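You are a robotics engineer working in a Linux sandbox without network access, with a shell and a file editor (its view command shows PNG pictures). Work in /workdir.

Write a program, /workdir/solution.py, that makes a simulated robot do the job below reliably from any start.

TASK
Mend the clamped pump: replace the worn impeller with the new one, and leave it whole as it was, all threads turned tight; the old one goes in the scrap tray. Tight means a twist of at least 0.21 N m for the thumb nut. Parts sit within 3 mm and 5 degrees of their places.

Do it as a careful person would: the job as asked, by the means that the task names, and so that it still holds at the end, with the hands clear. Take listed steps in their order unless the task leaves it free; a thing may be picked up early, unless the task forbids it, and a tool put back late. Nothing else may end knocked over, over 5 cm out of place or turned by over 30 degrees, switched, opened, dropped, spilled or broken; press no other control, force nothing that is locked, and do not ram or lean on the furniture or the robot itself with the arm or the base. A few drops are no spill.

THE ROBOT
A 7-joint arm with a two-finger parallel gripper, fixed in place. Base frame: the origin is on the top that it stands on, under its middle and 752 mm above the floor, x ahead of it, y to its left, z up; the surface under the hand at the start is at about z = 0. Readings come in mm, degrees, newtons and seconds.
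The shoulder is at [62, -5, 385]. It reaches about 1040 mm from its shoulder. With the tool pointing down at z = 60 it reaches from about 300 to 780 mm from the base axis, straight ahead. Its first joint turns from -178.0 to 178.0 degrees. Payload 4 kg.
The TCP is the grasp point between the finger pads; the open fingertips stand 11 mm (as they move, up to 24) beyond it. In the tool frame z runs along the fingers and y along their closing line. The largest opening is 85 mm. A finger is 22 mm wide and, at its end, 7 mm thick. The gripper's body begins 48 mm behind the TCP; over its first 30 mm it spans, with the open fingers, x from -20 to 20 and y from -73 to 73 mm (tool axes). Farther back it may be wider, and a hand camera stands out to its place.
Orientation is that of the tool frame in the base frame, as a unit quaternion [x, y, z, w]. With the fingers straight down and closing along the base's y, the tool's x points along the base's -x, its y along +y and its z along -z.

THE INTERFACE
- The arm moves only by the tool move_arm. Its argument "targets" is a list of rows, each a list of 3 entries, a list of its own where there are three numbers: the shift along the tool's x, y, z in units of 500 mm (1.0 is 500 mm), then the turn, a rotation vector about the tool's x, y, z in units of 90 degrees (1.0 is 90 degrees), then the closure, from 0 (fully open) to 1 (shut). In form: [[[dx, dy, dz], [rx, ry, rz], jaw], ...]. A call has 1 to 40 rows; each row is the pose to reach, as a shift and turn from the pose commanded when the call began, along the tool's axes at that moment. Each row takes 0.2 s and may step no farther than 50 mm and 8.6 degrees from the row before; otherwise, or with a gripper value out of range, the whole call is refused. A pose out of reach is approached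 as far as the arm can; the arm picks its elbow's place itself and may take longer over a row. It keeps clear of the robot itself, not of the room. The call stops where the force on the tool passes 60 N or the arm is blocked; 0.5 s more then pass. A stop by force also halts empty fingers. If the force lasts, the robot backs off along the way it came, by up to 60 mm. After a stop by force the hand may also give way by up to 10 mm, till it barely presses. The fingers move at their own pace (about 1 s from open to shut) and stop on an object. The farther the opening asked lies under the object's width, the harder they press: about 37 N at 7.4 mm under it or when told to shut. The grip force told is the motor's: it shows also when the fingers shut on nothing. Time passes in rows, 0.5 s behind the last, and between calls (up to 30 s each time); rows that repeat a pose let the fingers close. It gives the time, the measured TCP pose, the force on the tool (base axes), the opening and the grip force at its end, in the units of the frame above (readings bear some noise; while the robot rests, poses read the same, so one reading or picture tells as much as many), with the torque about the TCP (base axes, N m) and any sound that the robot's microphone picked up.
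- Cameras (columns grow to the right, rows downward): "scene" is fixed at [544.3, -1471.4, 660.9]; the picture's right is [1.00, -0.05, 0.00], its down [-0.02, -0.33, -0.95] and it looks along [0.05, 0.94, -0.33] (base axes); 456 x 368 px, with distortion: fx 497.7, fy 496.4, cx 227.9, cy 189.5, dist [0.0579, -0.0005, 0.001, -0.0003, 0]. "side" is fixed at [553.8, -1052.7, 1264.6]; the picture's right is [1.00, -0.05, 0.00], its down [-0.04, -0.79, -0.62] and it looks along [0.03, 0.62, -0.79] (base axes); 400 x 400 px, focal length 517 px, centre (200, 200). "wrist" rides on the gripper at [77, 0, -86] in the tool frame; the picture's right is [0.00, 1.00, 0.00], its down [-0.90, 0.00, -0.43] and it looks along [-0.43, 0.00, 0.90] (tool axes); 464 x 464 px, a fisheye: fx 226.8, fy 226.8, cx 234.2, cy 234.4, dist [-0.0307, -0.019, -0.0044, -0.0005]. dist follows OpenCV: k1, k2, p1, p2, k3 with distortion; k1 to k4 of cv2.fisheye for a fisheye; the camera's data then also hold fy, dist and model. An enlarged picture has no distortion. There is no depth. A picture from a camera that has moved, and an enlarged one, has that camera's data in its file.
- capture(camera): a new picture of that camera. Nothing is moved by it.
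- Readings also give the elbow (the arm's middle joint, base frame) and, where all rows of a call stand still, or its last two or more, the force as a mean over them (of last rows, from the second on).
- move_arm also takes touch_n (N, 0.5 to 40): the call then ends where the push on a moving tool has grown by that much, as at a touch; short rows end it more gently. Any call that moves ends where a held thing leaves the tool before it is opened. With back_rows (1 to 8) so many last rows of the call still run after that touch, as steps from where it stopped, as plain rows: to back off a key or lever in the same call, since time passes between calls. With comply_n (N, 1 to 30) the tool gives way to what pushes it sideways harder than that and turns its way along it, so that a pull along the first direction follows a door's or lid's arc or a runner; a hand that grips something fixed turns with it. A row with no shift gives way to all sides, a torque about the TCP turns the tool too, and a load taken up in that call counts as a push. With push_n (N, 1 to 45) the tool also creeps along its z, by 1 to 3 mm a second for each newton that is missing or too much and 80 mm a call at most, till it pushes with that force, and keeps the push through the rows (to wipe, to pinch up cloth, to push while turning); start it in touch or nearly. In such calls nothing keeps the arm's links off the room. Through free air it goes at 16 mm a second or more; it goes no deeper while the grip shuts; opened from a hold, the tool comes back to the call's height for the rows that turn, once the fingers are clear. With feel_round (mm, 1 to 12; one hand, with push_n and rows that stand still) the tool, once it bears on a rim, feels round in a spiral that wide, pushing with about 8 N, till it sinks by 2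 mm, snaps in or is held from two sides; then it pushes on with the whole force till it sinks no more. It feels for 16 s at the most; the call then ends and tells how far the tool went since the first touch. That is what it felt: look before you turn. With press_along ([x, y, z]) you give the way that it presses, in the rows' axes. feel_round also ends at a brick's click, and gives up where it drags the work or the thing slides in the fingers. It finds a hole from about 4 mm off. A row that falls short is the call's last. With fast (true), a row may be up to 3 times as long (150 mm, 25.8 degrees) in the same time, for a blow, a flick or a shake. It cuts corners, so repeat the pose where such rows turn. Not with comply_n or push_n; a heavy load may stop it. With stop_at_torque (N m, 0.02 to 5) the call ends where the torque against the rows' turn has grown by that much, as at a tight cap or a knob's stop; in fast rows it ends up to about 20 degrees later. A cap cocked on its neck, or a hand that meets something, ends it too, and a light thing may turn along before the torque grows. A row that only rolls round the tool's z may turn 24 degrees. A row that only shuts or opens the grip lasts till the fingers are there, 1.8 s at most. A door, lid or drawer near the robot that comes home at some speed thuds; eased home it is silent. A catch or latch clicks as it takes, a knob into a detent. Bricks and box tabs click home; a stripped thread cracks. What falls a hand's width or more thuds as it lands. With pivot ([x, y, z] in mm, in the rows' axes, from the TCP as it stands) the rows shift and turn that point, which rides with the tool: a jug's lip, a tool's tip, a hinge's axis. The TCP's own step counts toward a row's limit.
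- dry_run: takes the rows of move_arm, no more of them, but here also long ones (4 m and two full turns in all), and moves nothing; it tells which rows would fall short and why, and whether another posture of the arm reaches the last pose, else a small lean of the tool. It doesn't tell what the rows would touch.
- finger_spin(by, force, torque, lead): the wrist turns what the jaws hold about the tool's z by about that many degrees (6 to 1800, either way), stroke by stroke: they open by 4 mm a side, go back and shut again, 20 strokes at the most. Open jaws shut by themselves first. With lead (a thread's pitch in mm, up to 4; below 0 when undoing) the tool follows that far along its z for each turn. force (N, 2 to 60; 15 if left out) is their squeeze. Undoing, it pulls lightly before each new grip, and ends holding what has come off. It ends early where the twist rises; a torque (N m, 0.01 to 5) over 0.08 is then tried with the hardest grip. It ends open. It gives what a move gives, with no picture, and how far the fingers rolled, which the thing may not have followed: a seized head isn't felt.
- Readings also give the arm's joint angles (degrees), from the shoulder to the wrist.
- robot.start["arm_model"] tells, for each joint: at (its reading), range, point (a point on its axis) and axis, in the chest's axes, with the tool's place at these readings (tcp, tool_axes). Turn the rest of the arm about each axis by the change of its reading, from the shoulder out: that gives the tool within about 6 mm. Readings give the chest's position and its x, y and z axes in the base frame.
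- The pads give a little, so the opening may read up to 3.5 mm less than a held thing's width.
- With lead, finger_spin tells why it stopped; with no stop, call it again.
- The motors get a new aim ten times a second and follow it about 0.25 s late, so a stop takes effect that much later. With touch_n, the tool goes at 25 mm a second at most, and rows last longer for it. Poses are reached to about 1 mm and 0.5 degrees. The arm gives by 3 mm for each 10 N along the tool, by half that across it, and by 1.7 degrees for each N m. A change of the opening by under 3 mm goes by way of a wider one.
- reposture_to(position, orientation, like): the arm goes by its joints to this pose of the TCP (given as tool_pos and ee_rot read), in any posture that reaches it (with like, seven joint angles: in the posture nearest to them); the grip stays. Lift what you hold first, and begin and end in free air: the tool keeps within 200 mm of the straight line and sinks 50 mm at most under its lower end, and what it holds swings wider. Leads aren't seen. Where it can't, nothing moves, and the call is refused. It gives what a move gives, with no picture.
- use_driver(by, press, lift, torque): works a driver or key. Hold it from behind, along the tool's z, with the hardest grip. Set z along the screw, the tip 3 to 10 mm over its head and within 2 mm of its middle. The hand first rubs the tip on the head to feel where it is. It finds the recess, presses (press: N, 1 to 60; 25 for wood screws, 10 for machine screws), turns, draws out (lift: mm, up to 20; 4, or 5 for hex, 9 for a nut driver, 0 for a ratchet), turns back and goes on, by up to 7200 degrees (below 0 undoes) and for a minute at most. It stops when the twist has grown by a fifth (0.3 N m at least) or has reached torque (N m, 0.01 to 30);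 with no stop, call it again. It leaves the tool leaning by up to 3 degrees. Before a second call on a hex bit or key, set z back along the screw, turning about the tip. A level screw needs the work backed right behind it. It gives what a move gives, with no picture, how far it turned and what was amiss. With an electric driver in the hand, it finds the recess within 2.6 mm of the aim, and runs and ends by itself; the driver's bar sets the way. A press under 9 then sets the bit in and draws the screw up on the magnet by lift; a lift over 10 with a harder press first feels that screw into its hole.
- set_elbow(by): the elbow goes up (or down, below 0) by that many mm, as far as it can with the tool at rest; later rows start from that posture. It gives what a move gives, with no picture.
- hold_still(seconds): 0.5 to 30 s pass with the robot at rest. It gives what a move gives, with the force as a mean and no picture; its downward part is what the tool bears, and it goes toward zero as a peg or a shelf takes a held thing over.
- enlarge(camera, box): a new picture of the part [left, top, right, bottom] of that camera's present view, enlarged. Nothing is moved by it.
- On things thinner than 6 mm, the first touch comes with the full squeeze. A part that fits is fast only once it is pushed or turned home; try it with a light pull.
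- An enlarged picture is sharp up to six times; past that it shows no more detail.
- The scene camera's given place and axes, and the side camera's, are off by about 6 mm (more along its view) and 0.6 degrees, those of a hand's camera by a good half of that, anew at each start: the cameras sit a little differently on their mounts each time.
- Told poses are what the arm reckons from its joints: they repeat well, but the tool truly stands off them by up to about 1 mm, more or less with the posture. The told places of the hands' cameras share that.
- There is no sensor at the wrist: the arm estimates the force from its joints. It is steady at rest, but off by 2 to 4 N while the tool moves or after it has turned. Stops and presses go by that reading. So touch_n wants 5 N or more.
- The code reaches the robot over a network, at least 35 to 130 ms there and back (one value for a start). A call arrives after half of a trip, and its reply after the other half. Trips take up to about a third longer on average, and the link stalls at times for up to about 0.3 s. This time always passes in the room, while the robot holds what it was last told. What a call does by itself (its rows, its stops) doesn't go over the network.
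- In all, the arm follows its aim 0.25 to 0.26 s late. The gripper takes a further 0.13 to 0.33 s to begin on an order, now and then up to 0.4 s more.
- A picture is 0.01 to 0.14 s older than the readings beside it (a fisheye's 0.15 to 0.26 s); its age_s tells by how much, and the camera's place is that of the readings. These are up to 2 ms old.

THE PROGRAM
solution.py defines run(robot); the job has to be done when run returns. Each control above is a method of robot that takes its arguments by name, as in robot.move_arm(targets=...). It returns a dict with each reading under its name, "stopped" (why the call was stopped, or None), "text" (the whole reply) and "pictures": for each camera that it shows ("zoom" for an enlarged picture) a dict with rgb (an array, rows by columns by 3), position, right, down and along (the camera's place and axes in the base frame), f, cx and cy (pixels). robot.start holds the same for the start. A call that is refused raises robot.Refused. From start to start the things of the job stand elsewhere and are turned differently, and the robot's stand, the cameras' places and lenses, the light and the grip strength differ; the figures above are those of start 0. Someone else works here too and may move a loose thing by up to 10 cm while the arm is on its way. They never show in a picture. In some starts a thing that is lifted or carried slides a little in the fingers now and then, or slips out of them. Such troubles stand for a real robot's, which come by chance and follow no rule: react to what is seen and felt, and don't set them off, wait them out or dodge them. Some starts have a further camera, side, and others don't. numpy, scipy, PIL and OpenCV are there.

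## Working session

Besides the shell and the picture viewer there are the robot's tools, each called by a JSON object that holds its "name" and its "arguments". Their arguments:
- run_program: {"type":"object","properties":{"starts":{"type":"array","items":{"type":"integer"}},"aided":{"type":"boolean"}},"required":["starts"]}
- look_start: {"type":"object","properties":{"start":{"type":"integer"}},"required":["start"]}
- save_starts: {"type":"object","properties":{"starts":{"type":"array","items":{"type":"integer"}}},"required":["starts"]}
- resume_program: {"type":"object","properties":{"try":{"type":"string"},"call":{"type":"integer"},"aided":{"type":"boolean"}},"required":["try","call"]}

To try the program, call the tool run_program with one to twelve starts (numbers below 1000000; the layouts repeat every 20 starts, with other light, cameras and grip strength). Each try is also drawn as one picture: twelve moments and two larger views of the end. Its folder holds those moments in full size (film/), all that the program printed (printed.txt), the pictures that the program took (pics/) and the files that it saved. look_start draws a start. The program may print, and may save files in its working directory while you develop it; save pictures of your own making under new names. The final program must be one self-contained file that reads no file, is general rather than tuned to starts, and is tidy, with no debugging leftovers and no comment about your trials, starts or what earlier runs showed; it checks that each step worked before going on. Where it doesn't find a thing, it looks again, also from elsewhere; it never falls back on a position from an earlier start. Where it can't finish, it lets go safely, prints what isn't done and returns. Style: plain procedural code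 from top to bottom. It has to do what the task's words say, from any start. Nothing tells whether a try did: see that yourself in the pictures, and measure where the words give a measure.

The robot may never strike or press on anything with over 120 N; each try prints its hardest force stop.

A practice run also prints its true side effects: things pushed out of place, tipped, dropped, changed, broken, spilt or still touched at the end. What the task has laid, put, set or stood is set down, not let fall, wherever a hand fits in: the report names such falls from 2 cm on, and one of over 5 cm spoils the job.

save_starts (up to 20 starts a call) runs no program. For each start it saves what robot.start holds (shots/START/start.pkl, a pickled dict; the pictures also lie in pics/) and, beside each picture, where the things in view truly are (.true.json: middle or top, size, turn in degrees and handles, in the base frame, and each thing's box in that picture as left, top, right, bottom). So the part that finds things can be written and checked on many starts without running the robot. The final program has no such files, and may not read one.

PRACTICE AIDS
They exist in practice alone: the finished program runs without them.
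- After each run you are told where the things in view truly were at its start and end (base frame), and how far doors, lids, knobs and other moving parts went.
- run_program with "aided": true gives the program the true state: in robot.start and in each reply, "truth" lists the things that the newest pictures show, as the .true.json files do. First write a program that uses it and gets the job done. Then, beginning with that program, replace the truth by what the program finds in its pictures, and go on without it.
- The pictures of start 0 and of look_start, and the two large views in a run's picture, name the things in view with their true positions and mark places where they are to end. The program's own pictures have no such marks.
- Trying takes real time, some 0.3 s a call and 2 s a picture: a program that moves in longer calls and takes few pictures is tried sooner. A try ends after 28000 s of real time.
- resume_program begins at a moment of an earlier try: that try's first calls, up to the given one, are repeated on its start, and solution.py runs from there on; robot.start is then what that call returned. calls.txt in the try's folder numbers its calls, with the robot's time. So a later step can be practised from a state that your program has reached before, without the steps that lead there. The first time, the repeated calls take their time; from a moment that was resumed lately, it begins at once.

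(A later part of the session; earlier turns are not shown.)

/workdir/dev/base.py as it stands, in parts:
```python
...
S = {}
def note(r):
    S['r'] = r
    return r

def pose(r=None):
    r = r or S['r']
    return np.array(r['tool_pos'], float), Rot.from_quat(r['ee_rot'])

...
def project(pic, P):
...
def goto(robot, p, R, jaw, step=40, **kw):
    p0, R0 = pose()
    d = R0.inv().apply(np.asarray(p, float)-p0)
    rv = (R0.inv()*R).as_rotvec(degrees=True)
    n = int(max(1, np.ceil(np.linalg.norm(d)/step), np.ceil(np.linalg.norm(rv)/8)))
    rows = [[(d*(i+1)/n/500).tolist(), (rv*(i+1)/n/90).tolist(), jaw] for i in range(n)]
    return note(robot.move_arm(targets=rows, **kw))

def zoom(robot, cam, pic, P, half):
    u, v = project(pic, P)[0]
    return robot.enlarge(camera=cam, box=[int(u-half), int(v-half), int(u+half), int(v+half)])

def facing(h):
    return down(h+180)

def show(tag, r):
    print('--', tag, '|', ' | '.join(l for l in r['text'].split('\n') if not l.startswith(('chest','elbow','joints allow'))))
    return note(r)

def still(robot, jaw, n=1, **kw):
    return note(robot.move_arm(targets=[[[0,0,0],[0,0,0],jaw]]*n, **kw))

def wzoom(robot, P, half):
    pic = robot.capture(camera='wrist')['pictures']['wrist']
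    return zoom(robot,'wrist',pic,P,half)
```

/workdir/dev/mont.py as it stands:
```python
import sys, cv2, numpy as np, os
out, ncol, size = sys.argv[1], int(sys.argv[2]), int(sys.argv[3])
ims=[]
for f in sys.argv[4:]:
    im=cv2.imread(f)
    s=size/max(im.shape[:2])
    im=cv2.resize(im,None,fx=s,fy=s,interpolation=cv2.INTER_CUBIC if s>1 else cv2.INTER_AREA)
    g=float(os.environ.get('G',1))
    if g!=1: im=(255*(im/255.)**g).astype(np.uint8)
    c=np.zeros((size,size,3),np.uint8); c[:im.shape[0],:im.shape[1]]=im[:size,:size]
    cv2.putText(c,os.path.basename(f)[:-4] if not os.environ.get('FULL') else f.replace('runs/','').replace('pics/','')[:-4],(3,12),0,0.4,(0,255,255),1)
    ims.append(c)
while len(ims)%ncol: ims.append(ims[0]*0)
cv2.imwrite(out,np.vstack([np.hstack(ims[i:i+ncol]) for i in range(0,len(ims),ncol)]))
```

View /tmp/b.png

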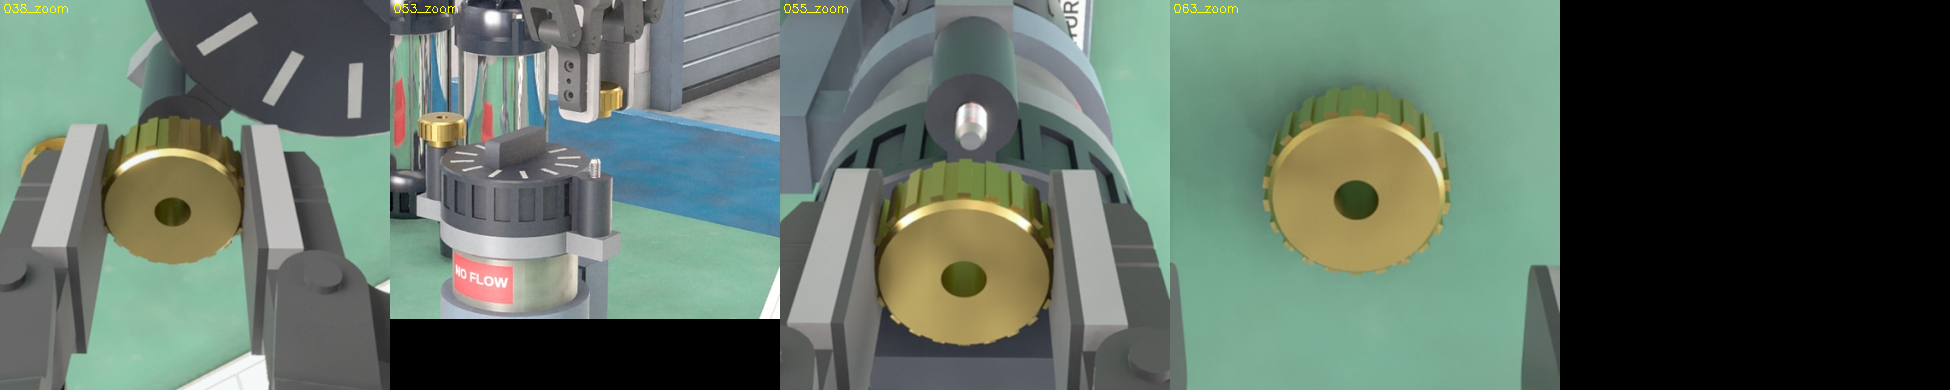

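```bash
cd /workdir; cat >> dev/base.py <<'EOF'

AXIS = np.array([60.0, 0.0])
def wrap(a): return (a+180) % 360-180
def azim(p): return np.degrees(np.arctan2(p[1]-AXIS[1], p[0]-AXIS[0]))
def heading(R):
    x = R.apply([1,0,0]); return np.degrees(np.arctan2(x[1], x[0]))
def twist_now():
    p,R = pose(); q7 = S['r']['joint angles'][6]
    return q7 + wrap(heading(R)-azim(p)-q7)
def send(robot, path, **kw):
    p0,R0 = pose()
    rows=[[(R0.inv().apply(np.asarray(p)-p0)/500).tolist(), ((R0.inv()*R).as_rotvec(degrees=True)/90).tolist(), j] for p,R,j in path]
    return note(robot.move_arm(targets=rows, **kw))
def go(robot, p, h, jaw, step=45, **kw):
    p0,R0 = pose(); p=np.asarray(p,float)
    h0 = heading(R0)
    dh = wrap(h-azim(p)) - twist_now() + wrap(azim(p)-azim(p0))
    n = int(max(1, np.ceil(np.linalg.norm(p-p0)/step), np.ceil(abs(dh)/8)))
    return send(robot, [(p0+(p-p0)*(i+1)/n, facing(h0+dh*(i+1)/n), jaw) for i in range(n)], **kw)
EOF
cat dev/base.py > solution.py; cat >> solution.py <<'EOF'

import time
def run(robot):
    T0=time.time()
    show('st', still(robot,1))
    pics = {'scene':robot.capture(camera='scene')['pictures']['scene']}
    c = np.array([484.4,-180.3]); u = np.array([1,-1])/2**.5
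    A = c+54.2*u; B = c-54.2*u
    p,R = pose()
    goto(robot,[p[0],p[1],275],R,1,step=10)
    go(robot,[430,-350,265],-45,1)
    go(robot,[430,-350,35],-45,1)
    show('touch', go(robot,[430,-350,15],-45,1,step=2,touch_n=6))
    still(robot,0.5)
    go(robot,[430,-350,275],-45,0.5)
    az = azim(B)
    show('go', go(robot,[*B,265],az-165,0.5))
    show('go', go(robot,[*B,231],az-165,0.55,step=10))
    for k in range(5):
        p,R = pose()
        e = np.array([*B,231])-p
        print(np.round(e,2))
        show('fine', goto(robot,p+0.5*e,R,0.55))
    print(time.time()-T0)
    for k in range(7):
        n=14; a=330
        p,R = pose()
        e = R.inv().apply(np.array([*B,231+k*a/360])-p)
        rows=[[(e/500).tolist(),[0,0,0],0.55],[(e/500).tolist(),[0,0,0],1]]
        rows+=[[((e+[0,0,-a/360*(i+1)/n])/500).tolist(),[0,0,-a*(i+1)/n/90],1] for i in range(n)]
        try:
            show('stroke', robot.move_arm(targets=rows))
        except robot.Refused as ex:
            print(ex)
            rows=rows[:2]+[[(e/500).tolist(),[0,0,-a*(i+1)/n/90],1] for i in range(n)]
            show('stroke', robot.move_arm(targets=rows))
        if k>=4:
            p0,R = pose()
            show('pull', robot.move_arm(targets=[[[0,0,-3/500],[0,0,0],1]]))
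            if k==6: break
            rows=[[[0,0,3/500],[0,0,0],1]]
            show('unpull', robot.move_arm(targets=rows))
        rows=[[[0,0,0],[0,0,0],0.55]]+[[[0,0,0],[0,0,a*(i+1)/n/90],0.55] for i in range(n)]
        show('back', robot.move_arm(targets=rows))
        if k in (0,4): print([t for t in wzoom(robot,[*B,220],50)['truth'] if t['name']=='thumb nut'],'x')
    print(time.time()-T0)
    p,R = pose()
    show('up', goto(robot,[p[0],p[1],p[2]+10],R,1,step=2,touch_n=15))
    wzoom(robot,[*B,235],50)
EOF
cat > dev/out.sh <<'EOF'
D=${1:-$(ls -d /workdir/runs/* | tail -1)}
sed 's/tool_pos: //; s/ee_rot: //; s/ft_force/F/; s/wrist_torque/T/; s/finger_gap/gap/; s/gripper_force/gf/; s/joint angles/q/; s/| mean force: [^|]*//; s/the force on the tool changed by as much as was asked.*/touch/' $D/printed.txt
EOF
```

```text
(no output)
```

{"name": "resume_program", "arguments": {"try": "003_start1", "call": 31, "aided": true}}

```text
start 1: the program ran to its end; ended at 332 s after 40 calls; force stops 0; side effects: rp nut is still touched; picture: runs/005_start1/film.png
truly, at the start (base frame, mm): new impeller middle [676.0, -303.0, 12.0], turned -18.0 degrees; strainer cover middle [484.0, -180.0, 196.0], turned -45.0 degrees; thumb nut middle [446.0, -142.0, 212.0], turned -45.0 degrees; thumb nut middle [523.0, -219.0, 212.0], turned -45.0 degrees; scrap tray top [283.0, 71.0, 4.0], turned -45.0 degrees; submersible pump middle [533.0, 277.0, 140.0], turned -41.0 degrees
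truly, at the end (base frame, mm): new impeller middle [676.0, -303.0, 12.0], turned -18.0 degrees; strainer cover middle [484.0, -180.0, 196.0], turned -45.0 degrees; thumb nut middle [447.0, -142.0, 232.0], turned 103.0 degrees; thumb nut middle [430.0, -349.0, 8.0], turned 135.0 degrees; scrap tray top [283.0, 71.0, 4.0], turned -45.0 degrees; scrap tray middle [283.0, 71.0, 18.0], turned -45.0 degrees
ger_gap: 27.6 | gripper_force: 39.5 | joint angles: [-65.1, 59.2, -85.4, 106.4, 61.3, 77.9, 107.9]
-- back | t: 310.2 | tool_pos: [445.8, -142.5, 234.9] | ee_rot: [0.049, 0.999, -0.001, 0.0] | ft_force: [-5.6, 2.4, 5.4] | wrist_torque: [-0.29, -1.55, -0.44] | finger_gap: 38.7 | gripper_force: 0.0 | joint angles: [28.3, 57.4, 90.2, 109.6, -58.9, 79.7, -107.1]
[{'name': 'thumb nut', 'centre': [446.0, -142.0, 217.0], 'size': [28.0, 28.0, 16.0], 'yaw': 164.0, 'tilt': 0, 'foot_top_z': [209.0, 225.0]}, {'name': 'thumb nut', 'centre': [430.0, -349.0, 8.0], 'size': [28.0, 28.0, 16.0], 'yaw': 135.0, 'tilt': 0, 'foot_top_z': [0.0, 16.0]}] x
-- stroke | t: 316.4 | tool_pos: [445.7, -142.5, 237.0] | ee_rot: [0.303, 0.953, 0.0, -0.001] | ft_force: [-5.3, 3.8, 1.6] | wrist_torque: [-0.33, -1.22, -0.27] | finger_gap: 27.9 | gripper_force: 39.9 | joint angles: [-65.1, 58.2, -84.5, 106.1, 60.2, 77.1, 108.8]
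-- pull | t: 317.2 | tool_pos: [445.7, -142.5, 237.0] | ee_rot: [0.303, 0.953, 0.0, -0.001] | ft_force: [-2.5, 2.5, -4.4] | wrist_torque: [-0.17, -1.16, -0.28] | finger_gap: 27.9 | gripper_force: 39.9 | joint angles: [-65.1, 58.2, -84.5, 106.1, 60.2, 77.0, 108.8]
-- unpull | t: 318.0 | tool_pos: [445.7, -142.5, 237.0] | ee_rot: [0.303, 0.953, 0.0, 0.0] | ft_force: [-4.4, 1.9, 2.5] | wrist_torque: [-0.09, -1.11, -0.28] | finger_gap: 27.9 | gripper_force: 40.0 | joint angles: [-65.1, 58.1, -84.4, 106.1, 60.2, 77.0, 108.8]
-- back | t: 323.5 | tool_pos: [446.2, -142.1, 237.5] | ee_rot: [0.049, 0.999, 0.001, 0.003] | ft_force: [-5.4, 2.5, 4.8] | wrist_torque: [-0.39, -1.53, -0.4] | finger_gap: 38.4 | gripper_force: 0.0 | joint angles: [28.4, 58.2, 91.6, 109.7, -59.6, 81.0, -106.3]
-- stroke | t: 329.6 | tool_pos: [445.9, -142.2, 236.5] | ee_rot: [0.304, 0.953, 0.002, 0.002] | ft_force: [-3.7, 0.5, 1.7] | wrist_torque: [-0.07, -0.97, -0.37] | finger_gap: 27.6 | gripper_force: 40.0 | joint angles: [-65.2, 56.3, -82.3, 106.4, 58.7, 74.5, 110.1]
-- pull | t: 330.4 | tool_pos: [445.7, -142.1, 239.9] | ee_rot: [0.305, 0.952, 0.002, 0.001] | ft_force: [-1.6, 2.0, 1.8] | wrist_torque: [-0.27, -0.8, -0.41] | finger_gap: 27.6 | gripper_force: 39.5 | joint angles: [-65.3, 56.0, -82.5, 106.2, 58.3, 74.7, 110.2]
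136.7937994003296
-- up | t: 332.0 | tool_pos: [446.1, -141.9, 250.5] | ee_rot: [0.305, 0.952, 0.002, 0.001] | ft_force: [-2.5, 0.5, 0.0] | wrist_torque: [-0.08, -0.38, 0.05] | finger_gap: 27.6 | gripper_force: 40.3 | joint angles: [-65.5, 55.1, -83.4, 105.3, 57.1, 75.7, 111.0]
```

```bash
cd /workdir; bash dev/out.sh
```

```text
-- st | t: 223.4 | [521.3, -219.5, 241.0] | [0.041, 0.999, -0.001, 0.002] | F: [1.0, -0.5, -1.6] | T: [0.12, 0.39, 0.04] | gap: 27.6 | gf: 39.9 | q: [-53.9, 47.1, -51.8, 86.2, 39.3, 65.9, 169.9]
-- touch | t: 235.1 | [429.1, -348.8, 25.9] | [0.924, -0.382, -0.002, 0.0] | F: [-0.4, 1.0, 1.0] | T: [0.02, -0.02, -0.04] | gap: 27.6 | gf: 39.7 | q: [-42.6, 57.6, 1.4, 93.2, -2.2, 29.4, 0.4] | stopped in row 8: touch
-- go | t: 243.9 | [446.7, -141.8, 265.7] | [0.045, 0.999, -0.001, -0.001] | F: [-3.6, 4.6, 4.2] | T: [-0.57, -1.27, -0.35] | gap: 42.0 | gf: 0.1 | q: [6.6, 26.0, 37.5, 106.3, -19.1, 54.1, -145.7]
-- go | t: 245.3 | [445.4, -141.9, 230.7] | [0.045, 0.999, -0.001, -0.001] | F: [-5.8, 3.1, 4.3] | T: [-0.29, -1.63, -0.42] | gap: 38.1 | gf: 0.0 | q: [5.0, 29.3, 35.7, 109.2, -22.2, 48.6, -143.0]
[ 0.67 -0.07  0.3 ]
-- fine | t: 246.1 | [445.7, -141.7, 231.1] | [0.044, 0.999, -0.001, 0.0] | F: [-5.3, 3.8, 4.5] | T: [-0.38, -1.58, -0.44] | gap: 38.1 | gf: 0.0 | q: [5.1, 29.2, 35.7, 109.2, -22.2, 48.6, -143.0]
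[ 0.37 -0.27 -0.1 ]
-- fine | t: 246.9 | [446.8, -141.5, 231.2] | [0.044, 0.999, -0.001, -0.001] | F: [-4.7, 4.3, 5.0] | T: [-0.47, -1.48, -0.42] | gap: 38.1 | gf: 0.0 | q: [5.0, 29.3, 35.7, 109.0, -22.2, 48.7, -143.1]
[-0.73 -0.47 -0.2 ]
-- fine | t: 247.7 | [445.7, -141.6, 230.9] | [0.044, 0.999, -0.001, -0.001] | F: [-4.6, 5.0, 4.5] | T: [-0.6, -1.49, -0.45] | gap: 38.1 | gf: 0.0 | q: [5.1, 29.2, 35.7, 109.2, -22.2, 48.6, -143.0]
[ 0.37 -0.37  0.1 ]
-- fine | t: 248.5 | [446.1, -142.4, 231.1] | [0.045, 0.999, -0.001, -0.001] | F: [-4.9, 3.2, 4.0] | T: [-0.32, -1.49, -0.44] | gap: 38.1 | gf: 0.1 | q: [4.9, 29.3, 35.7, 109.0, -22.2, 48.7, -143.0]
[-0.03  0.43 -0.1 ]
-- fine | t: 249.3 | [446.0, -142.0, 231.3] | [0.045, 0.999, -0.001, 0.0] | F: [-4.1, 2.6, 5.0] | T: [-0.22, -1.37, -0.44] | gap: 38.1 | gf: 0.0 | q: [5.0, 29.3, 35.7, 109.1, -22.2, 48.7, -143.0]
28.58416175842285
-- stroke | t: 256.1 | [445.7, -142.8, 231.7] | [0.303, 0.953, 0.0, 0.001] | F: [-4.7, 0.3, 2.6] | T: [-0.38, -0.9, -0.31] | gap: 27.6 | gf: 40.0 | q: [-64.6, 55.8, -80.7, 106.6, 58.6, 73.2, 110.3]
-- back | t: 261.7 | [446.0, -141.7, 231.5] | [0.046, 0.999, 0.001, 0.002] | F: [-4.3, 3.3, 3.9] | T: [-0.34, -1.35, -0.48] | gap: 38.4 | gf: 0.0 | q: [28.0, 55.5, 87.5, 110.0, -57.9, 76.8, -107.9]
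[{'name': 'thumb nut', 'centre': [446.0, -142.0, 213.0], 'size': [28.0, 28.0, 16.0], 'yaw': -75.0, 'tilt': 0, 'foot_top_z': [205.0, 221.0]}, {'name': 'thumb nut', 'centre': [430.0, -349.0, 8.0], 'size': [28.0, 28.0, 16.0], 'yaw': 135.0, 'tilt': 0, 'foot_top_z': [0.0, 16.0]}] x
-- stroke | t: 267.7 | [445.6, -142.5, 233.2] | [0.303, 0.953, -0.001, 0.001] | F: [-7.1, 4.6, 2.6] | T: [-0.14, -0.99, -0.31] | gap: 27.9 | gf: 40.0 | q: [-65.1, 60.9, -86.8, 106.5, 62.7, 79.4, 106.8]
-- back | t: 274.1 | [446.7, -142.6, 233.0] | [0.047, 0.999, -0.003, 0.002] | F: [-3.3, 4.4, 4.0] | T: [-0.51, -1.11, -0.39] | gap: 38.4 | gf: 0.0 | q: [28.0, 53.9, 85.9, 109.8, -56.5, 74.9, -109.4]
-- stroke | t: 280.3 | [445.6, -142.6, 233.4] | [0.301, 0.954, -0.001, 0.002] | F: [-2.1, 1.6, 2.0] | T: [-0.46, -0.72, -0.31] | gap: 27.6 | gf: 39.7 | q: [-64.8, 56.2, -81.6, 106.6, 59.0, 74.0, 110.2]
-- back | t: 285.6 | [445.9, -141.6, 233.5] | [0.048, 0.999, 0.0, 0.0] | F: [-5.0, 3.4, 4.6] | T: [-0.39, -1.5, -0.44] | gap: 38.4 | gf: 0.0 | q: [27.6, 52.1, 83.8, 109.7, -54.9, 73.3, -110.9]
-- stroke | t: 291.5 | [445.6, -142.4, 235.1] | [0.302, 0.953, -0.001, 0.003] | F: [-3.7, 2.1, 2.0] | T: [-0.18, -0.92, -0.43] | gap: 27.9 | gf: 40.4 | q: [-65.2, 61.4, -87.8, 106.6, 63.1, 80.2, 106.3]
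-- back | t: 296.9 | [446.1, -141.6, 235.3] | [0.048, 0.999, -0.001, 0.001] | F: [-4.1, 3.0, 5.6] | T: [-0.3, -1.33, -0.31] | gap: 38.4 | gf: 0.1 | q: [28.5, 57.8, 90.6, 109.7, -59.2, 80.1, -106.8]
-- stroke | t: 303.1 | [445.6, -142.7, 235.3] | [0.301, 0.953, 0.0, 0.001] | F: [-3.5, 4.7, 1.4] | T: [-0.46, -1.14, -0.12] | gap: 27.6 | gf: 39.7 | q: [-65.2, 59.3, -85.6, 106.4, 61.4, 78.0, 108.0]
-- pull | t: 303.9 | [445.6, -142.7, 235.3] | [0.303, 0.953, 0.0, 0.002] | F: [-2.6, 3.8, -2.8] | T: [-0.44, -1.25, -0.12] | gap: 27.6 | gf: 39.6 | q: [-65.2, 59.2, -85.5, 106.4, 61.3, 77.9, 107.9]
-- unpull | t: 304.8 | [445.6, -142.7, 235.3] | [0.303, 0.953, 0.0, 0.002] | F: [-3.5, 3.7, 1.6] | T: [-0.46, -1.15, -0.13] | gap: 27.6 | gf: 39.5 | q: [-65.1, 59.2, -85.4, 106.4, 61.3, 77.9, 107.9]
-- back | t: 310.2 | [445.8, -142.5, 234.9] | [0.049, 0.999, -0.001, 0.0] | F: [-5.6, 2.4, 5.4] | T: [-0.29, -1.55, -0.44] | gap: 38.7 | gf: 0.0 | q: [28.3, 57.4, 90.2, 109.6, -58.9, 79.7, -107.1]
[{'name': 'thumb nut', 'centre': [446.0, -142.0, 217.0], 'size': [28.0, 28.0, 16.0], 'yaw': 164.0, 'tilt': 0, 'foot_top_z': [209.0, 225.0]}, {'name': 'thumb nut', 'centre': [430.0, -349.0, 8.0], 'size': [28.0, 28.0, 16.0], 'yaw': 135.0, 'tilt': 0, 'foot_top_z': [0.0, 16.0]}] x
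-- stroke | t: 316.4 | [445.7, -142.5, 237.0] | [0.303, 0.953, 0.0, -0.001] | F: [-5.3, 3.8, 1.6] | T: [-0.33, -1.22, -0.27] | gap: 27.9 | gf: 39.9 | q: [-65.1, 58.2, -84.5, 106.1, 60.2, 77.1, 108.8]
-- pull | t: 317.2 | [445.7, -142.5, 237.0] | [0.303, 0.953, 0.0, -0.001] | F: [-2.5, 2.5, -4.4] | T: [-0.17, -1.16, -0.28] | gap: 27.9 | gf: 39.9 | q: [-65.1, 58.2, -84.5, 106.1, 60.2, 77.0, 108.8]
-- unpull | t: 318.0 | [445.7, -142.5, 237.0] | [0.303, 0.953, 0.0, 0.0] | F: [-4.4, 1.9, 2.5] | T: [-0.09, -1.11, -0.28] | gap: 27.9 | gf: 40.0 | q: [-65.1, 58.1, -84.4, 106.1, 60.2, 77.0, 108.8]
-- back | t: 323.5 | [446.2, -142.1, 237.5] | [0.049, 0.999, 0.001, 0.003] | F: [-5.4, 2.5, 4.8] | T: [-0.39, -1.53, -0.4] | gap: 38.4 | gf: 0.0 | q: [28.4, 58.2, 91.6, 109.7, -59.6, 81.0, -106.3]
-- stroke | t: 329.6 | [445.9, -142.2, 236.5] | [0.304, 0.953, 0.002, 0.002] | F: [-3.7, 0.5, 1.7] | T: [-0.07, -0.97, -0.37] | gap: 27.6 | gf: 40.0 | q: [-65.2, 56.3, -82.3, 106.4, 58.7, 74.5, 110.1]
-- pull | t: 330.4 | [445.7, -142.1, 239.9] | [0.305, 0.952, 0.002, 0.001] | F: [-1.6, 2.0, 1.8] | T: [-0.27, -0.8, -0.41] | gap: 27.6 | gf: 39.5 | q: [-65.3, 56.0, -82.5, 106.2, 58.3, 74.7, 110.2]
136.7937994003296
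-- up | t: 332.0 | [446.1, -141.9, 250.5] | [0.305, 0.952, 0.002, 0.001] | F: [-2.5, 0.5, 0.0] | T: [-0.08, -0.38, 0.05] | gap: 27.6 | gf: 40.3 | q: [-65.5, 55.1, -83.4, 105.3, 57.1, 75.7, 111.0]
```

```bash
cd /workdir; tail -2 runs/005_start1/calls.txt; cat dev/base.py > solution.py; cat >> solution.py <<'EOF'

import time
def run(robot):
    T0=time.time()
    still(robot,1)
    pics = {'scene':robot.capture(camera='scene')['pictures']['scene']}
    c = np.array([484.4,-180.3]); u = np.array([1,-1])/2**.5
    p,R = pose()
    goto(robot,[p[0],p[1],275],R,1,step=10)
    go(robot,[370,-300,275],-45,1)
    go(robot,[370,-300,36],-45,1)
    show('touch', go(robot,[370,-300,15],-45,1,step=2,touch_n=6))
    still(robot,0.5)
    go(robot,[370,-300,275],-45,0.5)
    go(robot,[*c,275],45,0.5)
    wzoom(robot,[*c,205],95)
    zoom(robot,'scene',pics['scene'],[*c,200],38)
    show('go', go(robot,[*c,231],45,0.6,step=10))
    show('shut', still(robot,1))
    wzoom(robot,[*c,205],130)
    show('go', go(robot,[*c,290],45,1,step=4))
    print(wzoom(robot,[*c,260],130)['truth'])
    zoom(robot,'scene',pics['scene'],[*c,220],42)
    go(robot,[340,-130,290],45,1)
    go(robot,[340,-130,70],45,1)
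    show('touch', go(robot,[340,-130,45],45,1,step=2,touch_n=6))
    still(robot,0.5)
    go(robot,[340,-130,120],45,0.5)
    print(wzoom(robot,[340,-130,32],85)['truth'])
    go(robot,[340,-130,270],45,0.3)
    for h in (45,-45,-135):
        go(robot,[*c,255],h,0.3)
        z=wzoom(robot,[*c,195],105)
        wzoom(robot,[*c,185],48)
    print(z['truth'])
    go(robot,[c[0]+54,c[1]+54,235],-135,0.3)
    wzoom(robot,[*c,195],120)
    wzoom(robot,[*c,185],55)
    zoom(robot,'scene',pics['scene'],[*c,200],38)
    go(robot,[*c,245],-45,0.55)
    show('go',go(robot,[*c,212],-45,0.55,step=5,touch_n=8))
    show('shut', still(robot,1))
    wzoom(robot,[*c,185],60)
    show('up',go(robot,[*c,270],-45,1,step=4))
    print(wzoom(robot,[*c,225],70)['truth'])
    zoom(robot,'scene',pics['scene'],[*c,210],38)
    go(robot,[283,71,270],-45,1)
    go(robot,[283,71,60],-45,1)
    show('touch', go(robot,[283,71,25],-45,1,step=2,touch_n=6))
    still(robot,0.5)
    go(robot,[283,71,110],-45,0.5)
    print(wzoom(robot,[283,71,15],45)['truth'])
    go(robot,[283,71,270],-45,0.5)
    for h in (45,-45,-135):
        go(robot,[*c,245],h,0.3)
        z=wzoom(robot,[*c,195],105)
        wzoom(robot,[*c,185],39)
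    go(robot,[c[0]+54,c[1]+54,235],-135,0.3)
    wzoom(robot,[*c,195],120)
    wzoom(robot,[*c,185],39)
    print(time.time()-T0)
EOF
```

```text
70 332.1 s capture
71 332.2 s enlarge
```

{"name": "resume_program", "arguments": {"try": "005_start1", "call": 71, "aided": true}}

```text
start 1: the program ran to its end; ended at 415 s after 86 calls; force stops 0; side effects: none; picture: runs/006_start1/film.png
truly, at the start (base frame, mm): new impeller middle [676.0, -303.0, 12.0], turned -18.0 degrees; strainer cover middle [484.0, -180.0, 196.0], turned -45.0 degrees; thumb nut middle [446.0, -142.0, 212.0], turned -45.0 degrees; thumb nut middle [523.0, -219.0, 212.0], turned -45.0 degrees; scrap tray top [283.0, 71.0, 4.0], turned -45.0 degrees; submersible pump middle [533.0, 277.0, 140.0], turned -41.0 degrees
truly, at the end (base frame, mm): new impeller middle [676.0, -303.0, 12.0], turned -18.0 degrees; strainer cover middle [340.0, -129.0, 24.0], turned -45.0 degrees; thumb nut middle [369.0, -300.0, 8.0], turned -86.0 degrees; thumb nut middle [430.0, -349.0, 8.0], turned 135.0 degrees; worn impeller middle [283.0, 72.0, 16.0], turned -45.0 degrees; scrap tray top [283.0, 71.0, 4.0], turned -45.0 degrees; leaflet middle [884.0, -103.0, 133.0], turned -57.0 degrees; scrap tray middle [283.0, 71.0, 18.0], turned -45.0 degrees; submersible pump middle [533.0, 277.0, 140.0], turned -41.0 degrees
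, 28.0, 16.0], 'yaw': -86.0, 'tilt': 0, 'foot_top_z': [0.0, 16.0]}, {'name': 'thumb nut', 'centre': [430.0, -349.0, 8.0], 'size': [28.0, 28.0, 16.0], 'yaw': 135.0, 'tilt': 0, 'foot_top_z': [0.0, 16.0]}, {'name': 'worn impeller', 'centre': [484.0, -180.0, 243.0], 'size': [56.0, 55.0, 24.0], 'yaw': -45.0, 'tilt': 1, 'foot_top_z': [230.0, 255.0]}, {'name': 'scrap tray', 'top': [283.0, 71.0, 4.0], 'size': [148.0, 118.0], 'yaw': -45.0}, {'name': 'scrap tray', 'centre': [283.0, 71.0, 18.0], 'size': [160.0, 130.0, 35.0], 'yaw': -45.0, 'tilt': 0, 'foot_top_z': [0.0, 35.0]}, {'name': 'leaflet', 'centre': [884.0, -103.0, 133.0], 'size': [420.0, 193.0, 265.0], 'yaw': -57.0, 'tilt': 0, 'foot_top_z': [0.0, 265.0]}]
-- touch | t: 398.2 | tool_pos: [283.7, 70.8, 43.2] | ee_rot: [0.925, -0.38, 0.001, -0.001] | ft_force: [-1.1, 1.5, -0.4] | wrist_torque: [-0.3, -0.04, 0.1] | finger_gap: 19.5 | gripper_force: 39.9 | joint angles: [-28.9, 97.6, -82.7, 144.8, 100.5, 92.0, -160.8] | stopped in row 11: the force on the tool changed by as much as was asked; the commanded pose now lies on the row's line, as far along as the tool got
[{'name': 'new impeller', 'centre': [676.0, -303.0, 12.0], 'size': [56.0, 55.0, 24.0], 'yaw': -18.0, 'tilt': 0, 'foot_top_z': [0.0, 24.0]}, {'name': 'strainer cover', 'centre': [340.0, -129.0, 24.0], 'size': [127.0, 86.0, 47.0], 'yaw': -45.0, 'tilt': 0, 'foot_top_z': [0.0, 47.0]}, {'name': 'thumb nut', 'centre': [369.0, -300.0, 8.0], 'size': [28.0, 28.0, 16.0], 'yaw': -86.0, 'tilt': 0, 'foot_top_z': [0.0, 16.0]}, {'name': 'thumb nut', 'centre': [430.0, -349.0, 8.0], 'size': [28.0, 28.0, 16.0], 'yaw': 135.0, 'tilt': 0, 'foot_top_z': [0.0, 16.0]}, {'name': 'worn impeller', 'centre': [283.0, 72.0, 16.0], 'size': [56.0, 55.0, 24.0], 'yaw': -45.0, 'tilt': 0, 'foot_top_z':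 [4.0, 28.0]}, {'name': 'scrap tray', 'top': [283.0, 71.0, 4.0], 'size': [148.0, 118.0], 'yaw': -45.0}, {'name': 'scrap tray', 'centre': [283.0, 71.0, 18.0], 'size': [160.0, 130.0, 35.0], 'yaw': -45.0, 'tilt': 0, 'foot_top_z': [0.0, 35.0]}, {'name': 'submersible pump', 'centre': [533.0, 277.0, 140.0], 'size': [86.0, 141.0, 280.0], 'yaw': -41.0, 'tilt': 0, 'foot_top_z': [0.0, 280.0]}, {'name': 'submersible pump', 'centre': [457.0, 374.0, 140.0], 'size': [86.0, 141.0, 280.0], 'yaw': -51.0, 'tilt': 0, 'foot_top_z': [0.0, 280.0]}, {'name': 'submersible pump', 'centre': [368.0, 451.0, 140.0], 'size': [86.0, 144.0, 280.0], 'yaw': -37.0, 'tilt': 0, 'foot_top_z': [0.0, 280.0]}]
172.86745405197144
```

```bash
cd /workdir; bash dev/out.sh | grep -v '^\['; bash dev/out.sh | grep -o "{'name': 'worn[^}]*}";  D=$(ls -d runs/* | tail -1); G=0.7 python3 dev/mont.py /tmp/b.png 6 330 $D/pics/*_zoom.png
```

```text
-- touch | t: 343.8 | [369.6, -301.1, 26.7] | [0.925, -0.381, 0.001, 0.001] | F: [-0.8, -1.1, 1.6] | T: [0.07, -0.1, 0.01] | gap: 27.6 | gf: 39.8 | q: [-56.7, 55.5, -18.4, 108.8, 43.0, 22.6, -39.4] | stopped in row 7: touch
-- go | t: 352.5 | [484.4, -179.9, 230.8] | [0.924, 0.382, -0.002, 0.001] | F: [0.2, -1.0, 1.2] | T: [-0.06, -0.02, 0.03] | gap: 34.5 | gf: 0.0 | q: [-57.2, 45.9, -58.3, 97.1, 43.6, 62.7, 30.2]
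-- shut | t: 354.2 | [484.4, -180.0, 231.0] | [0.924, 0.382, -0.001, 0.001] | F: [0.0, -0.7, 1.2] | T: [-0.12, -0.04, 0.01] | gap: 9.9 | gf: 39.5 | q: [-57.2, 45.9, -58.3, 97.1, 43.6, 62.7, 30.2]
-- go | t: 358.0 | [484.3, -181.5, 290.5] | [0.924, 0.383, 0.002, -0.003] | F: [0.0, -0.2, -0.1] | T: [-0.11, 0.04, -0.13] | gap: 9.9 | gf: 39.7 | q: [-59.3, 41.5, -61.7, 92.1, 38.0, 69.9, 35.0]
-- touch | t: 363.6 | [340.1, -129.5, 58.8] | [0.924, 0.383, 0.0, 0.001] | F: [-0.6, -0.6, 1.1] | T: [0.04, -0.15, -0.03] | gap: 9.9 | gf: 39.9 | q: [-45.2, 49.6, -27.9, 132.2, 85.7, 21.1, -14.0] | stopped in row 8: touch
-- go | t: 383.2 | [484.4, -180.7, 211.5] | [0.924, -0.383, -0.001, 0.001] | F: [-2.1, 0.1, -1.4] | T: [0.12, -0.12, 0.1] | gap: 38.1 | gf: 0.0 | q: [-44.4, 38.3, -33.2, 98.7, 26.0, 51.1, -44.9]
-- shut | t: 384.8 | [484.8, -180.9, 211.7] | [0.924, -0.383, -0.002, 0.002] | F: [-0.1, -0.8, -0.5] | T: [0.18, 0.2, 0.04] | gap: 19.5 | gf: 39.7 | q: [-44.4, 38.3, -33.1, 98.5, 26.0, 51.2, -44.9]
-- up | t: 388.7 | [484.5, -180.1, 270.6] | [0.924, -0.383, 0.004, 0.0] | F: [-1.5, -1.9, -1.8] | T: [0.28, -0.16, 0.06] | gap: 19.5 | gf: 39.9 | q: [-47.1, 33.5, -37.2, 94.9, 23.0, 59.1, -42.5]
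-- touch | t: 398.2 | [283.7, 70.8, 43.2] | [0.925, -0.38, 0.001, -0.001] | F: [-1.1, 1.5, -0.4] | T: [-0.3, -0.04, 0.1] | gap: 19.5 | gf: 39.9 | q: [-28.9, 97.6, -82.7, 144.8, 100.5, 92.0, -160.8] | stopped in row 11: touch
172.86745405197144
{'name': 'worn impeller', 'centre': [484.0, -180.0, 184.0], 'size': [56.0, 55.0, 24.0], 'yaw': -45.0, 'tilt': 0, 'foot_top_z': [172.0, 196.0]}
{'name': 'worn impeller', 'centre': [484.0, -180.0, 243.0], 'size': [56.0, 55.0, 24.0], 'yaw': -45.0, 'tilt': 1, 'foot_top_z': [230.0, 255.0]}
{'name': 'worn impeller', 'centre': [283.0, 72.0, 16.0], 'size': [56.0, 55.0, 24.0], 'yaw': -45.0, 'tilt': 0, 'foot_top_z': [4.0, 28.0]}
```

View /tmp/b.png

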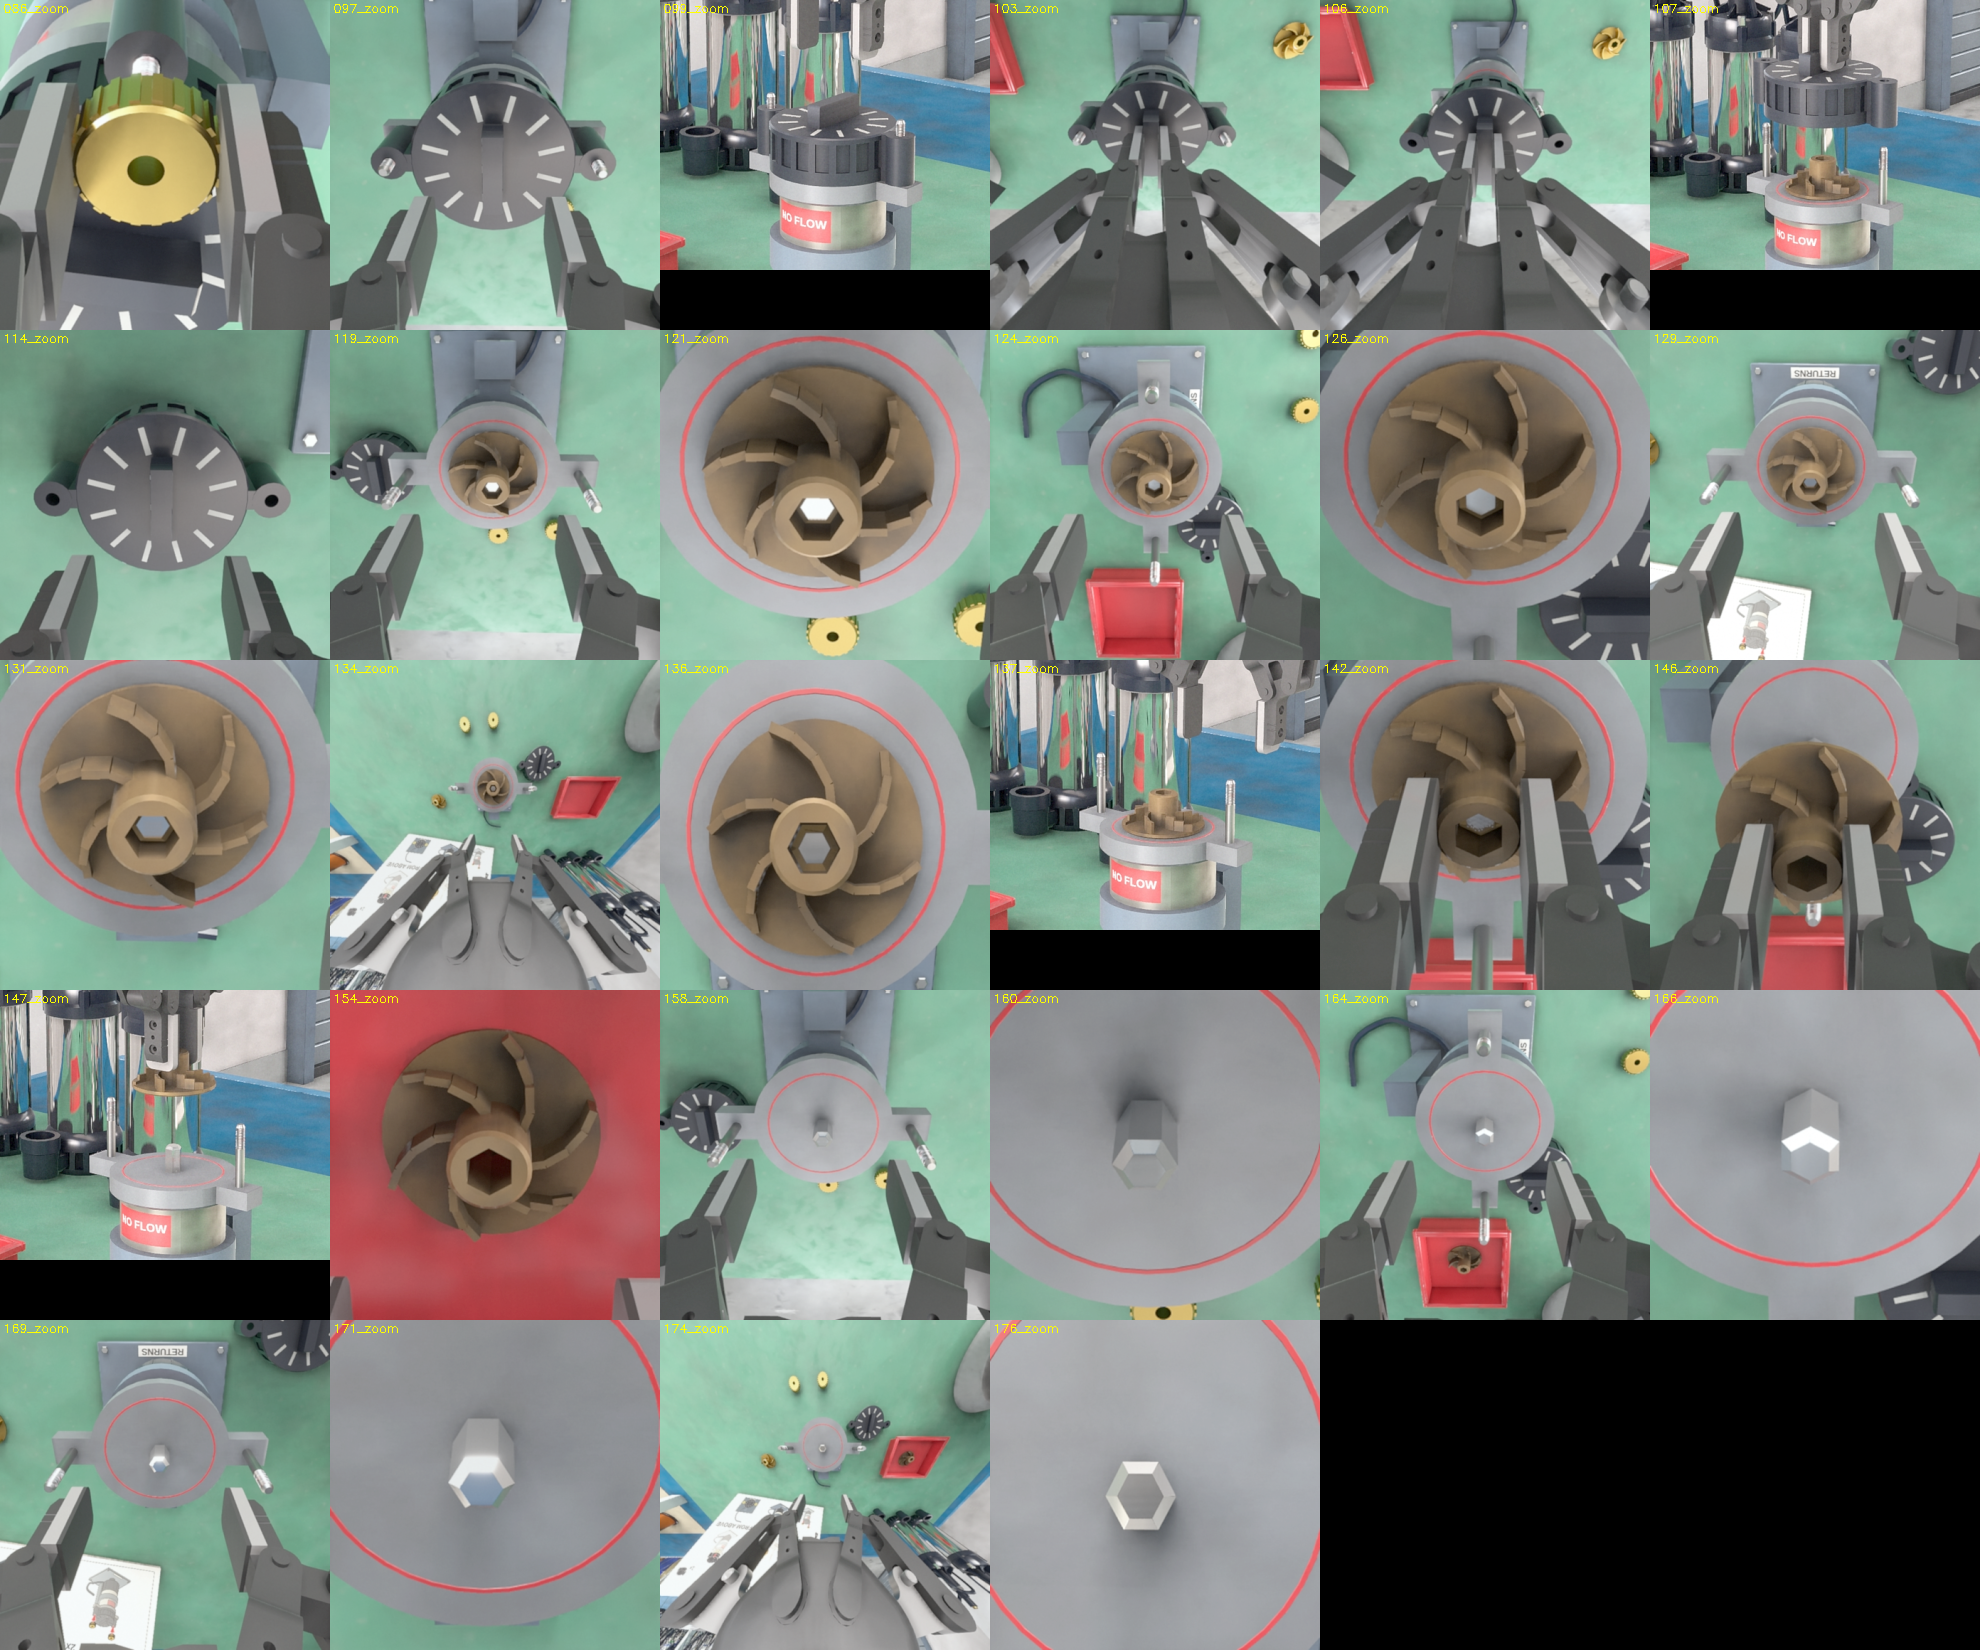

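```bash
cd /workdir; cat > dev/util.py <<'EOF'
import json, glob, pickle, numpy as np, cv2, sys
sys.path.insert(0,'/workdir'); sys.path.insert(0,'/workdir/dev')
from scipy.spatial.transform import Rotation as Rot
np.set_printoptions(precision=2, suppress=True, linewidth=170)
def load(f):
    f=f[:-4] if f.endswith('.png') else f
    p=json.load(open(f+'.json'))
    for k in ('position','right','down','along','dist'):
        if k in p: p[k]=np.array(p[k],float)
    p['rgb']=cv2.imread(f+'.png')[...,::-1].copy()
    return p
def corr(p,e):
    R=np.stack([p['right'],p['down'],p['along']],1)
    q=dict(p); q['position']=p['position']+R@e[:3]
    R=R@Rot.from_rotvec(e[3:6],degrees=True).as_matrix()
    q['right'],q['down'],q['along']=R.T
    return q
def grid(ims,ncol,out,g=1.0):
    ims=[(np.dstack([i]*3) if i.ndim==2 else i) for i in ims]
    h=max(i.shape[0] for i in ims); w=max(i.shape[1] for i in ims)
    ims=[np.pad(i,((0,h-i.shape[0]),(0,w-i.shape[1]),(0,0))) for i in ims]
    while len(ims)%ncol: ims.append(ims[0]*0)
    im=np.vstack([np.hstack(ims[i:i+ncol]) for i in range(0,len(ims),ncol)])
    im=(255*(np.clip(im,0,255)/255.)**g).astype(np.uint8)
    cv2.imwrite(out,im[...,::-1])
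EOF
cat > dev/cal1.py <<'EOF'
from util import *
from base import project
from scipy.optimize import least_squares
from scipy import ndimage as ndi
fs=['runs/003_start1/pics/%03d_zoom'%i for i in (5,9,14)]+['runs/006_start1/pics/%03d_zoom'%i for i in (97,103)]
fs+=['runs/003_start1/pics/%03d_wrist'%i for i in (4,8,13)]
pics=[load('/workdir/'+f) for f in fs]
c=np.array([484.4,-180.3])
def rect(p,c,z,half,res,off=0.5):
    g=np.arange(-half,half+1e-6,res); X,Y=np.meshgrid(g,-g)
    uv=project(p,np.stack([c[0]+X.ravel(),c[1]+Y.ravel(),np.full(X.size,z)],1)).reshape(len(g),len(g),2).astype(np.float32)-off
    return cv2.remap(p['rgb'],uv[...,0],uv[...,1],cv2.INTER_CUBIC)
if __name__=='__main__':
  obs=[]
  for k,p in enumerate(pics):
    im=rect(p,c,204,50,0.2).astype(np.float32).mean(2)
    th=im-cv2.morphologyEx(im,cv2.MORPH_OPEN,np.ones((25,25)))
    lab,n=ndi.label(th>35)
    for i in range(1,n+1):
        ys,xs=np.nonzero(lab==i); P=np.stack([xs*0.2-50,50-ys*0.2],1)
        if len(P)<300: continue
        ev=np.sqrt(12*np.linalg.eigvalsh(np.cov(P.T))); m=P.mean(0)
        if 25<np.hypot(*m)<38 and 12.3<ev[1]<14.5 and ev[0]<3.5:
            j=round((np.degrees(np.arctan2(m[1],m[0]))+45-15)/30)
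            obs.append((k,j,project(p,[*(c+m),204])[0],ev))
  print(len(obs), np.median([o[3] for o in obs],0), np.bincount([o[0] for o in obs]))
  def res(x):
    out=[]
    ps=[corr(p,x[:6]) for p in pics]
    for k,j,uv,_ in obs:
        a=np.radians(x[8]+15+30*j)
        out+=list(project(ps[k],[x[6]+x[9]*np.cos(a),x[7]+x[9]*np.sin(a),204.2])[0]+x[10]-uv)
    return np.array(out)
  r=least_squares(res,[0]*6+[*c,-45,31,0],loss='soft_l1',f_scale=0.5)
  print(repr(np.round(r.x,3).tolist())); e=res(r.x).reshape(-1,2)
  for k in range(len(pics)):
    m=np.array([o[0]==k for o in obs]); 
    if m.any(): print(k,pics[k]['f'],e[m].mean(0),e[m].std(0))
EOF
cd dev; python3 cal1.py
```

```text
Traceback (most recent call last):
  File "/workdir/dev/cal1.py", line 7, in <module>
    pics=[load('/workdir/'+f) for f in fs]
          ~~~~^^^^^^^^^^^^^^^
  File "/workdir/dev/util.py", line 7, in load
    p=json.load(open(f+'.json'))
                ~~~~^^^^^^^^^^^
FileNotFoundError: [Errno 2] No such file or directory: '/workdir/runs/003_start1/pics/004_wrist.json'
```

```bash
cd /workdir/dev; ls ../runs/003_start1/pics/*wrist.png | head -5; sed -i "s#fs+=.*#fs+=[f[9:] for f in sorted(glob.glob('/workdir/runs/003_start1/pics/*wrist.png'))[1:4]]#" cal1.py; python3 cal1.py
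```

```text
../runs/003_start1/pics/000_wrist.png
../runs/003_start1/pics/003_wrist.png
../runs/003_start1/pics/008_wrist.png
../runs/003_start1/pics/013_wrist.png
../runs/003_start1/pics/021_wrist.png
75 [ 3.11 13.24] [12 11 11 12  8 10  8  3]
[-9.174, -0.568, -0.212, -0.487, 3.628, -9.166, 484.151, -181.302, -35.202, 30.379, -0.492]
0 585.5 [0.04 0.3 ] [0.16 0.31]
1 587.8 [-0.11  0.11] [0.16 0.07]
2 586.9 [ 0.02 -0.08] [0.11 0.18]
3 476.5 [ 0.16 -0.92] [0.25 0.16]
4 254.4 [-0.05  0.29] [0.11 0.1 ]
5 226.8 [-0.1   0.13] [0.12 0.22]
6 226.8 [0.   0.02] [0.14 0.08]
7 226.8 [-0.22 -0.02] [0.09 0.1 ]
```

```bash
cd /workdir/dev; sed -i 's/    return np.array(out)/    return np.array(out+[(x[8]+45)*100,0])/; s/e=res(r.x).reshape(-1,2)/e=res(r.x).reshape(-1,2)[:-1]/' cal1.py; python3 cal1.py | head -1
cat > cal2.py <<'EOF'
from cal1 import *
P='/workdir/runs/006_start1/pics/'
fs=sorted(glob.glob(P+'*.png'))
for a,b in ((119,121),(124,126),(129,131),(158,160),(164,166)):
    A=load(P+'%03d_zoom'%a);B=load(P+'%03d_zoom'%b);W=load(P+'%03d_wrist'%(a+1))
    def r(p): return cv2.GaussianBlur(rect(p,c,175,26,0.1,0).astype(np.float32).mean(2),(0,0),4)
    for q in (A,W):
        _,M=cv2.findTransformECC(r(B),r(q),np.eye(2,3,dtype=np.float32),cv2.MOTION_AFFINE)
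        d=(M@[260,260,1]-260)*0.1*[1,-1]
        print(q['f'],B['f'],(project(q,[*(c+d),175])-project(q,[*c,175]))[0],1-q['f']/B['f'], np.round(np.linalg.det(M[:,:2])**.5,4))
EOF
python3 cal2.py
```

```text
75 [ 3.11 13.24] [12 11 11 12  8 10  8  3]
409.2 1059.0 [-0.09  0.14] 0.6135977337110481 1.0032
226.8 1059.0 [-0.62 -0.33] 0.7858356940509915 1.0065
409.0 1057.5 [-0.62 -0.34] 0.6132387706855792 1.0012
226.8 1057.5 [-0.82 -0.51] 0.7855319148936171 0.9961
408.3 1056.1 [-0.34  0.25] 0.6133888836284442 1.0022
226.8 1056.1 [-0.64 -0.43] 0.7852476091279235 1.0042
401.1 1311.8 [ 0.85 -1.01] 0.6942369263607258 1.0735
226.8 1311.8 [0.13 0.  ] 0.8271077908217717 1.0828
402.2 1311.8 [1.05 0.01] 0.6933983838999848 0.9861
226.8 1311.8 [-0.92 -0.54] 0.8271077908217717 1.0156
```

```bash
cd /workdir/dev; sed -i 's/\[(x\[8\]+45)\*100,0\]/[(x[8]+45)*100,x[10]*100]/; s/^pics=\[load.*/pics=[load("\/workdir\/"+f) for f in fs[:5]]/' cal1.py; python3 cal1.py
```

```text
54 [ 3.1  13.26] [12 11 11 12  8]
[4.362, -0.899, -0.599, -0.481, -0.65, -0.372, 484.043, -181.268, -45.0, 30.419, -0.0]
0 585.5 [-0.04  0.02] [0.17 0.3 ]
1 587.8 [0.2  0.47] [0.15 0.09]
2 586.9 [-0.19 -0.06] [0.11 0.21]
3 476.5 [ 0.03 -1.07] [0.26 0.15]
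4 254.4 [0.04 0.32] [0.1  0.11]
```

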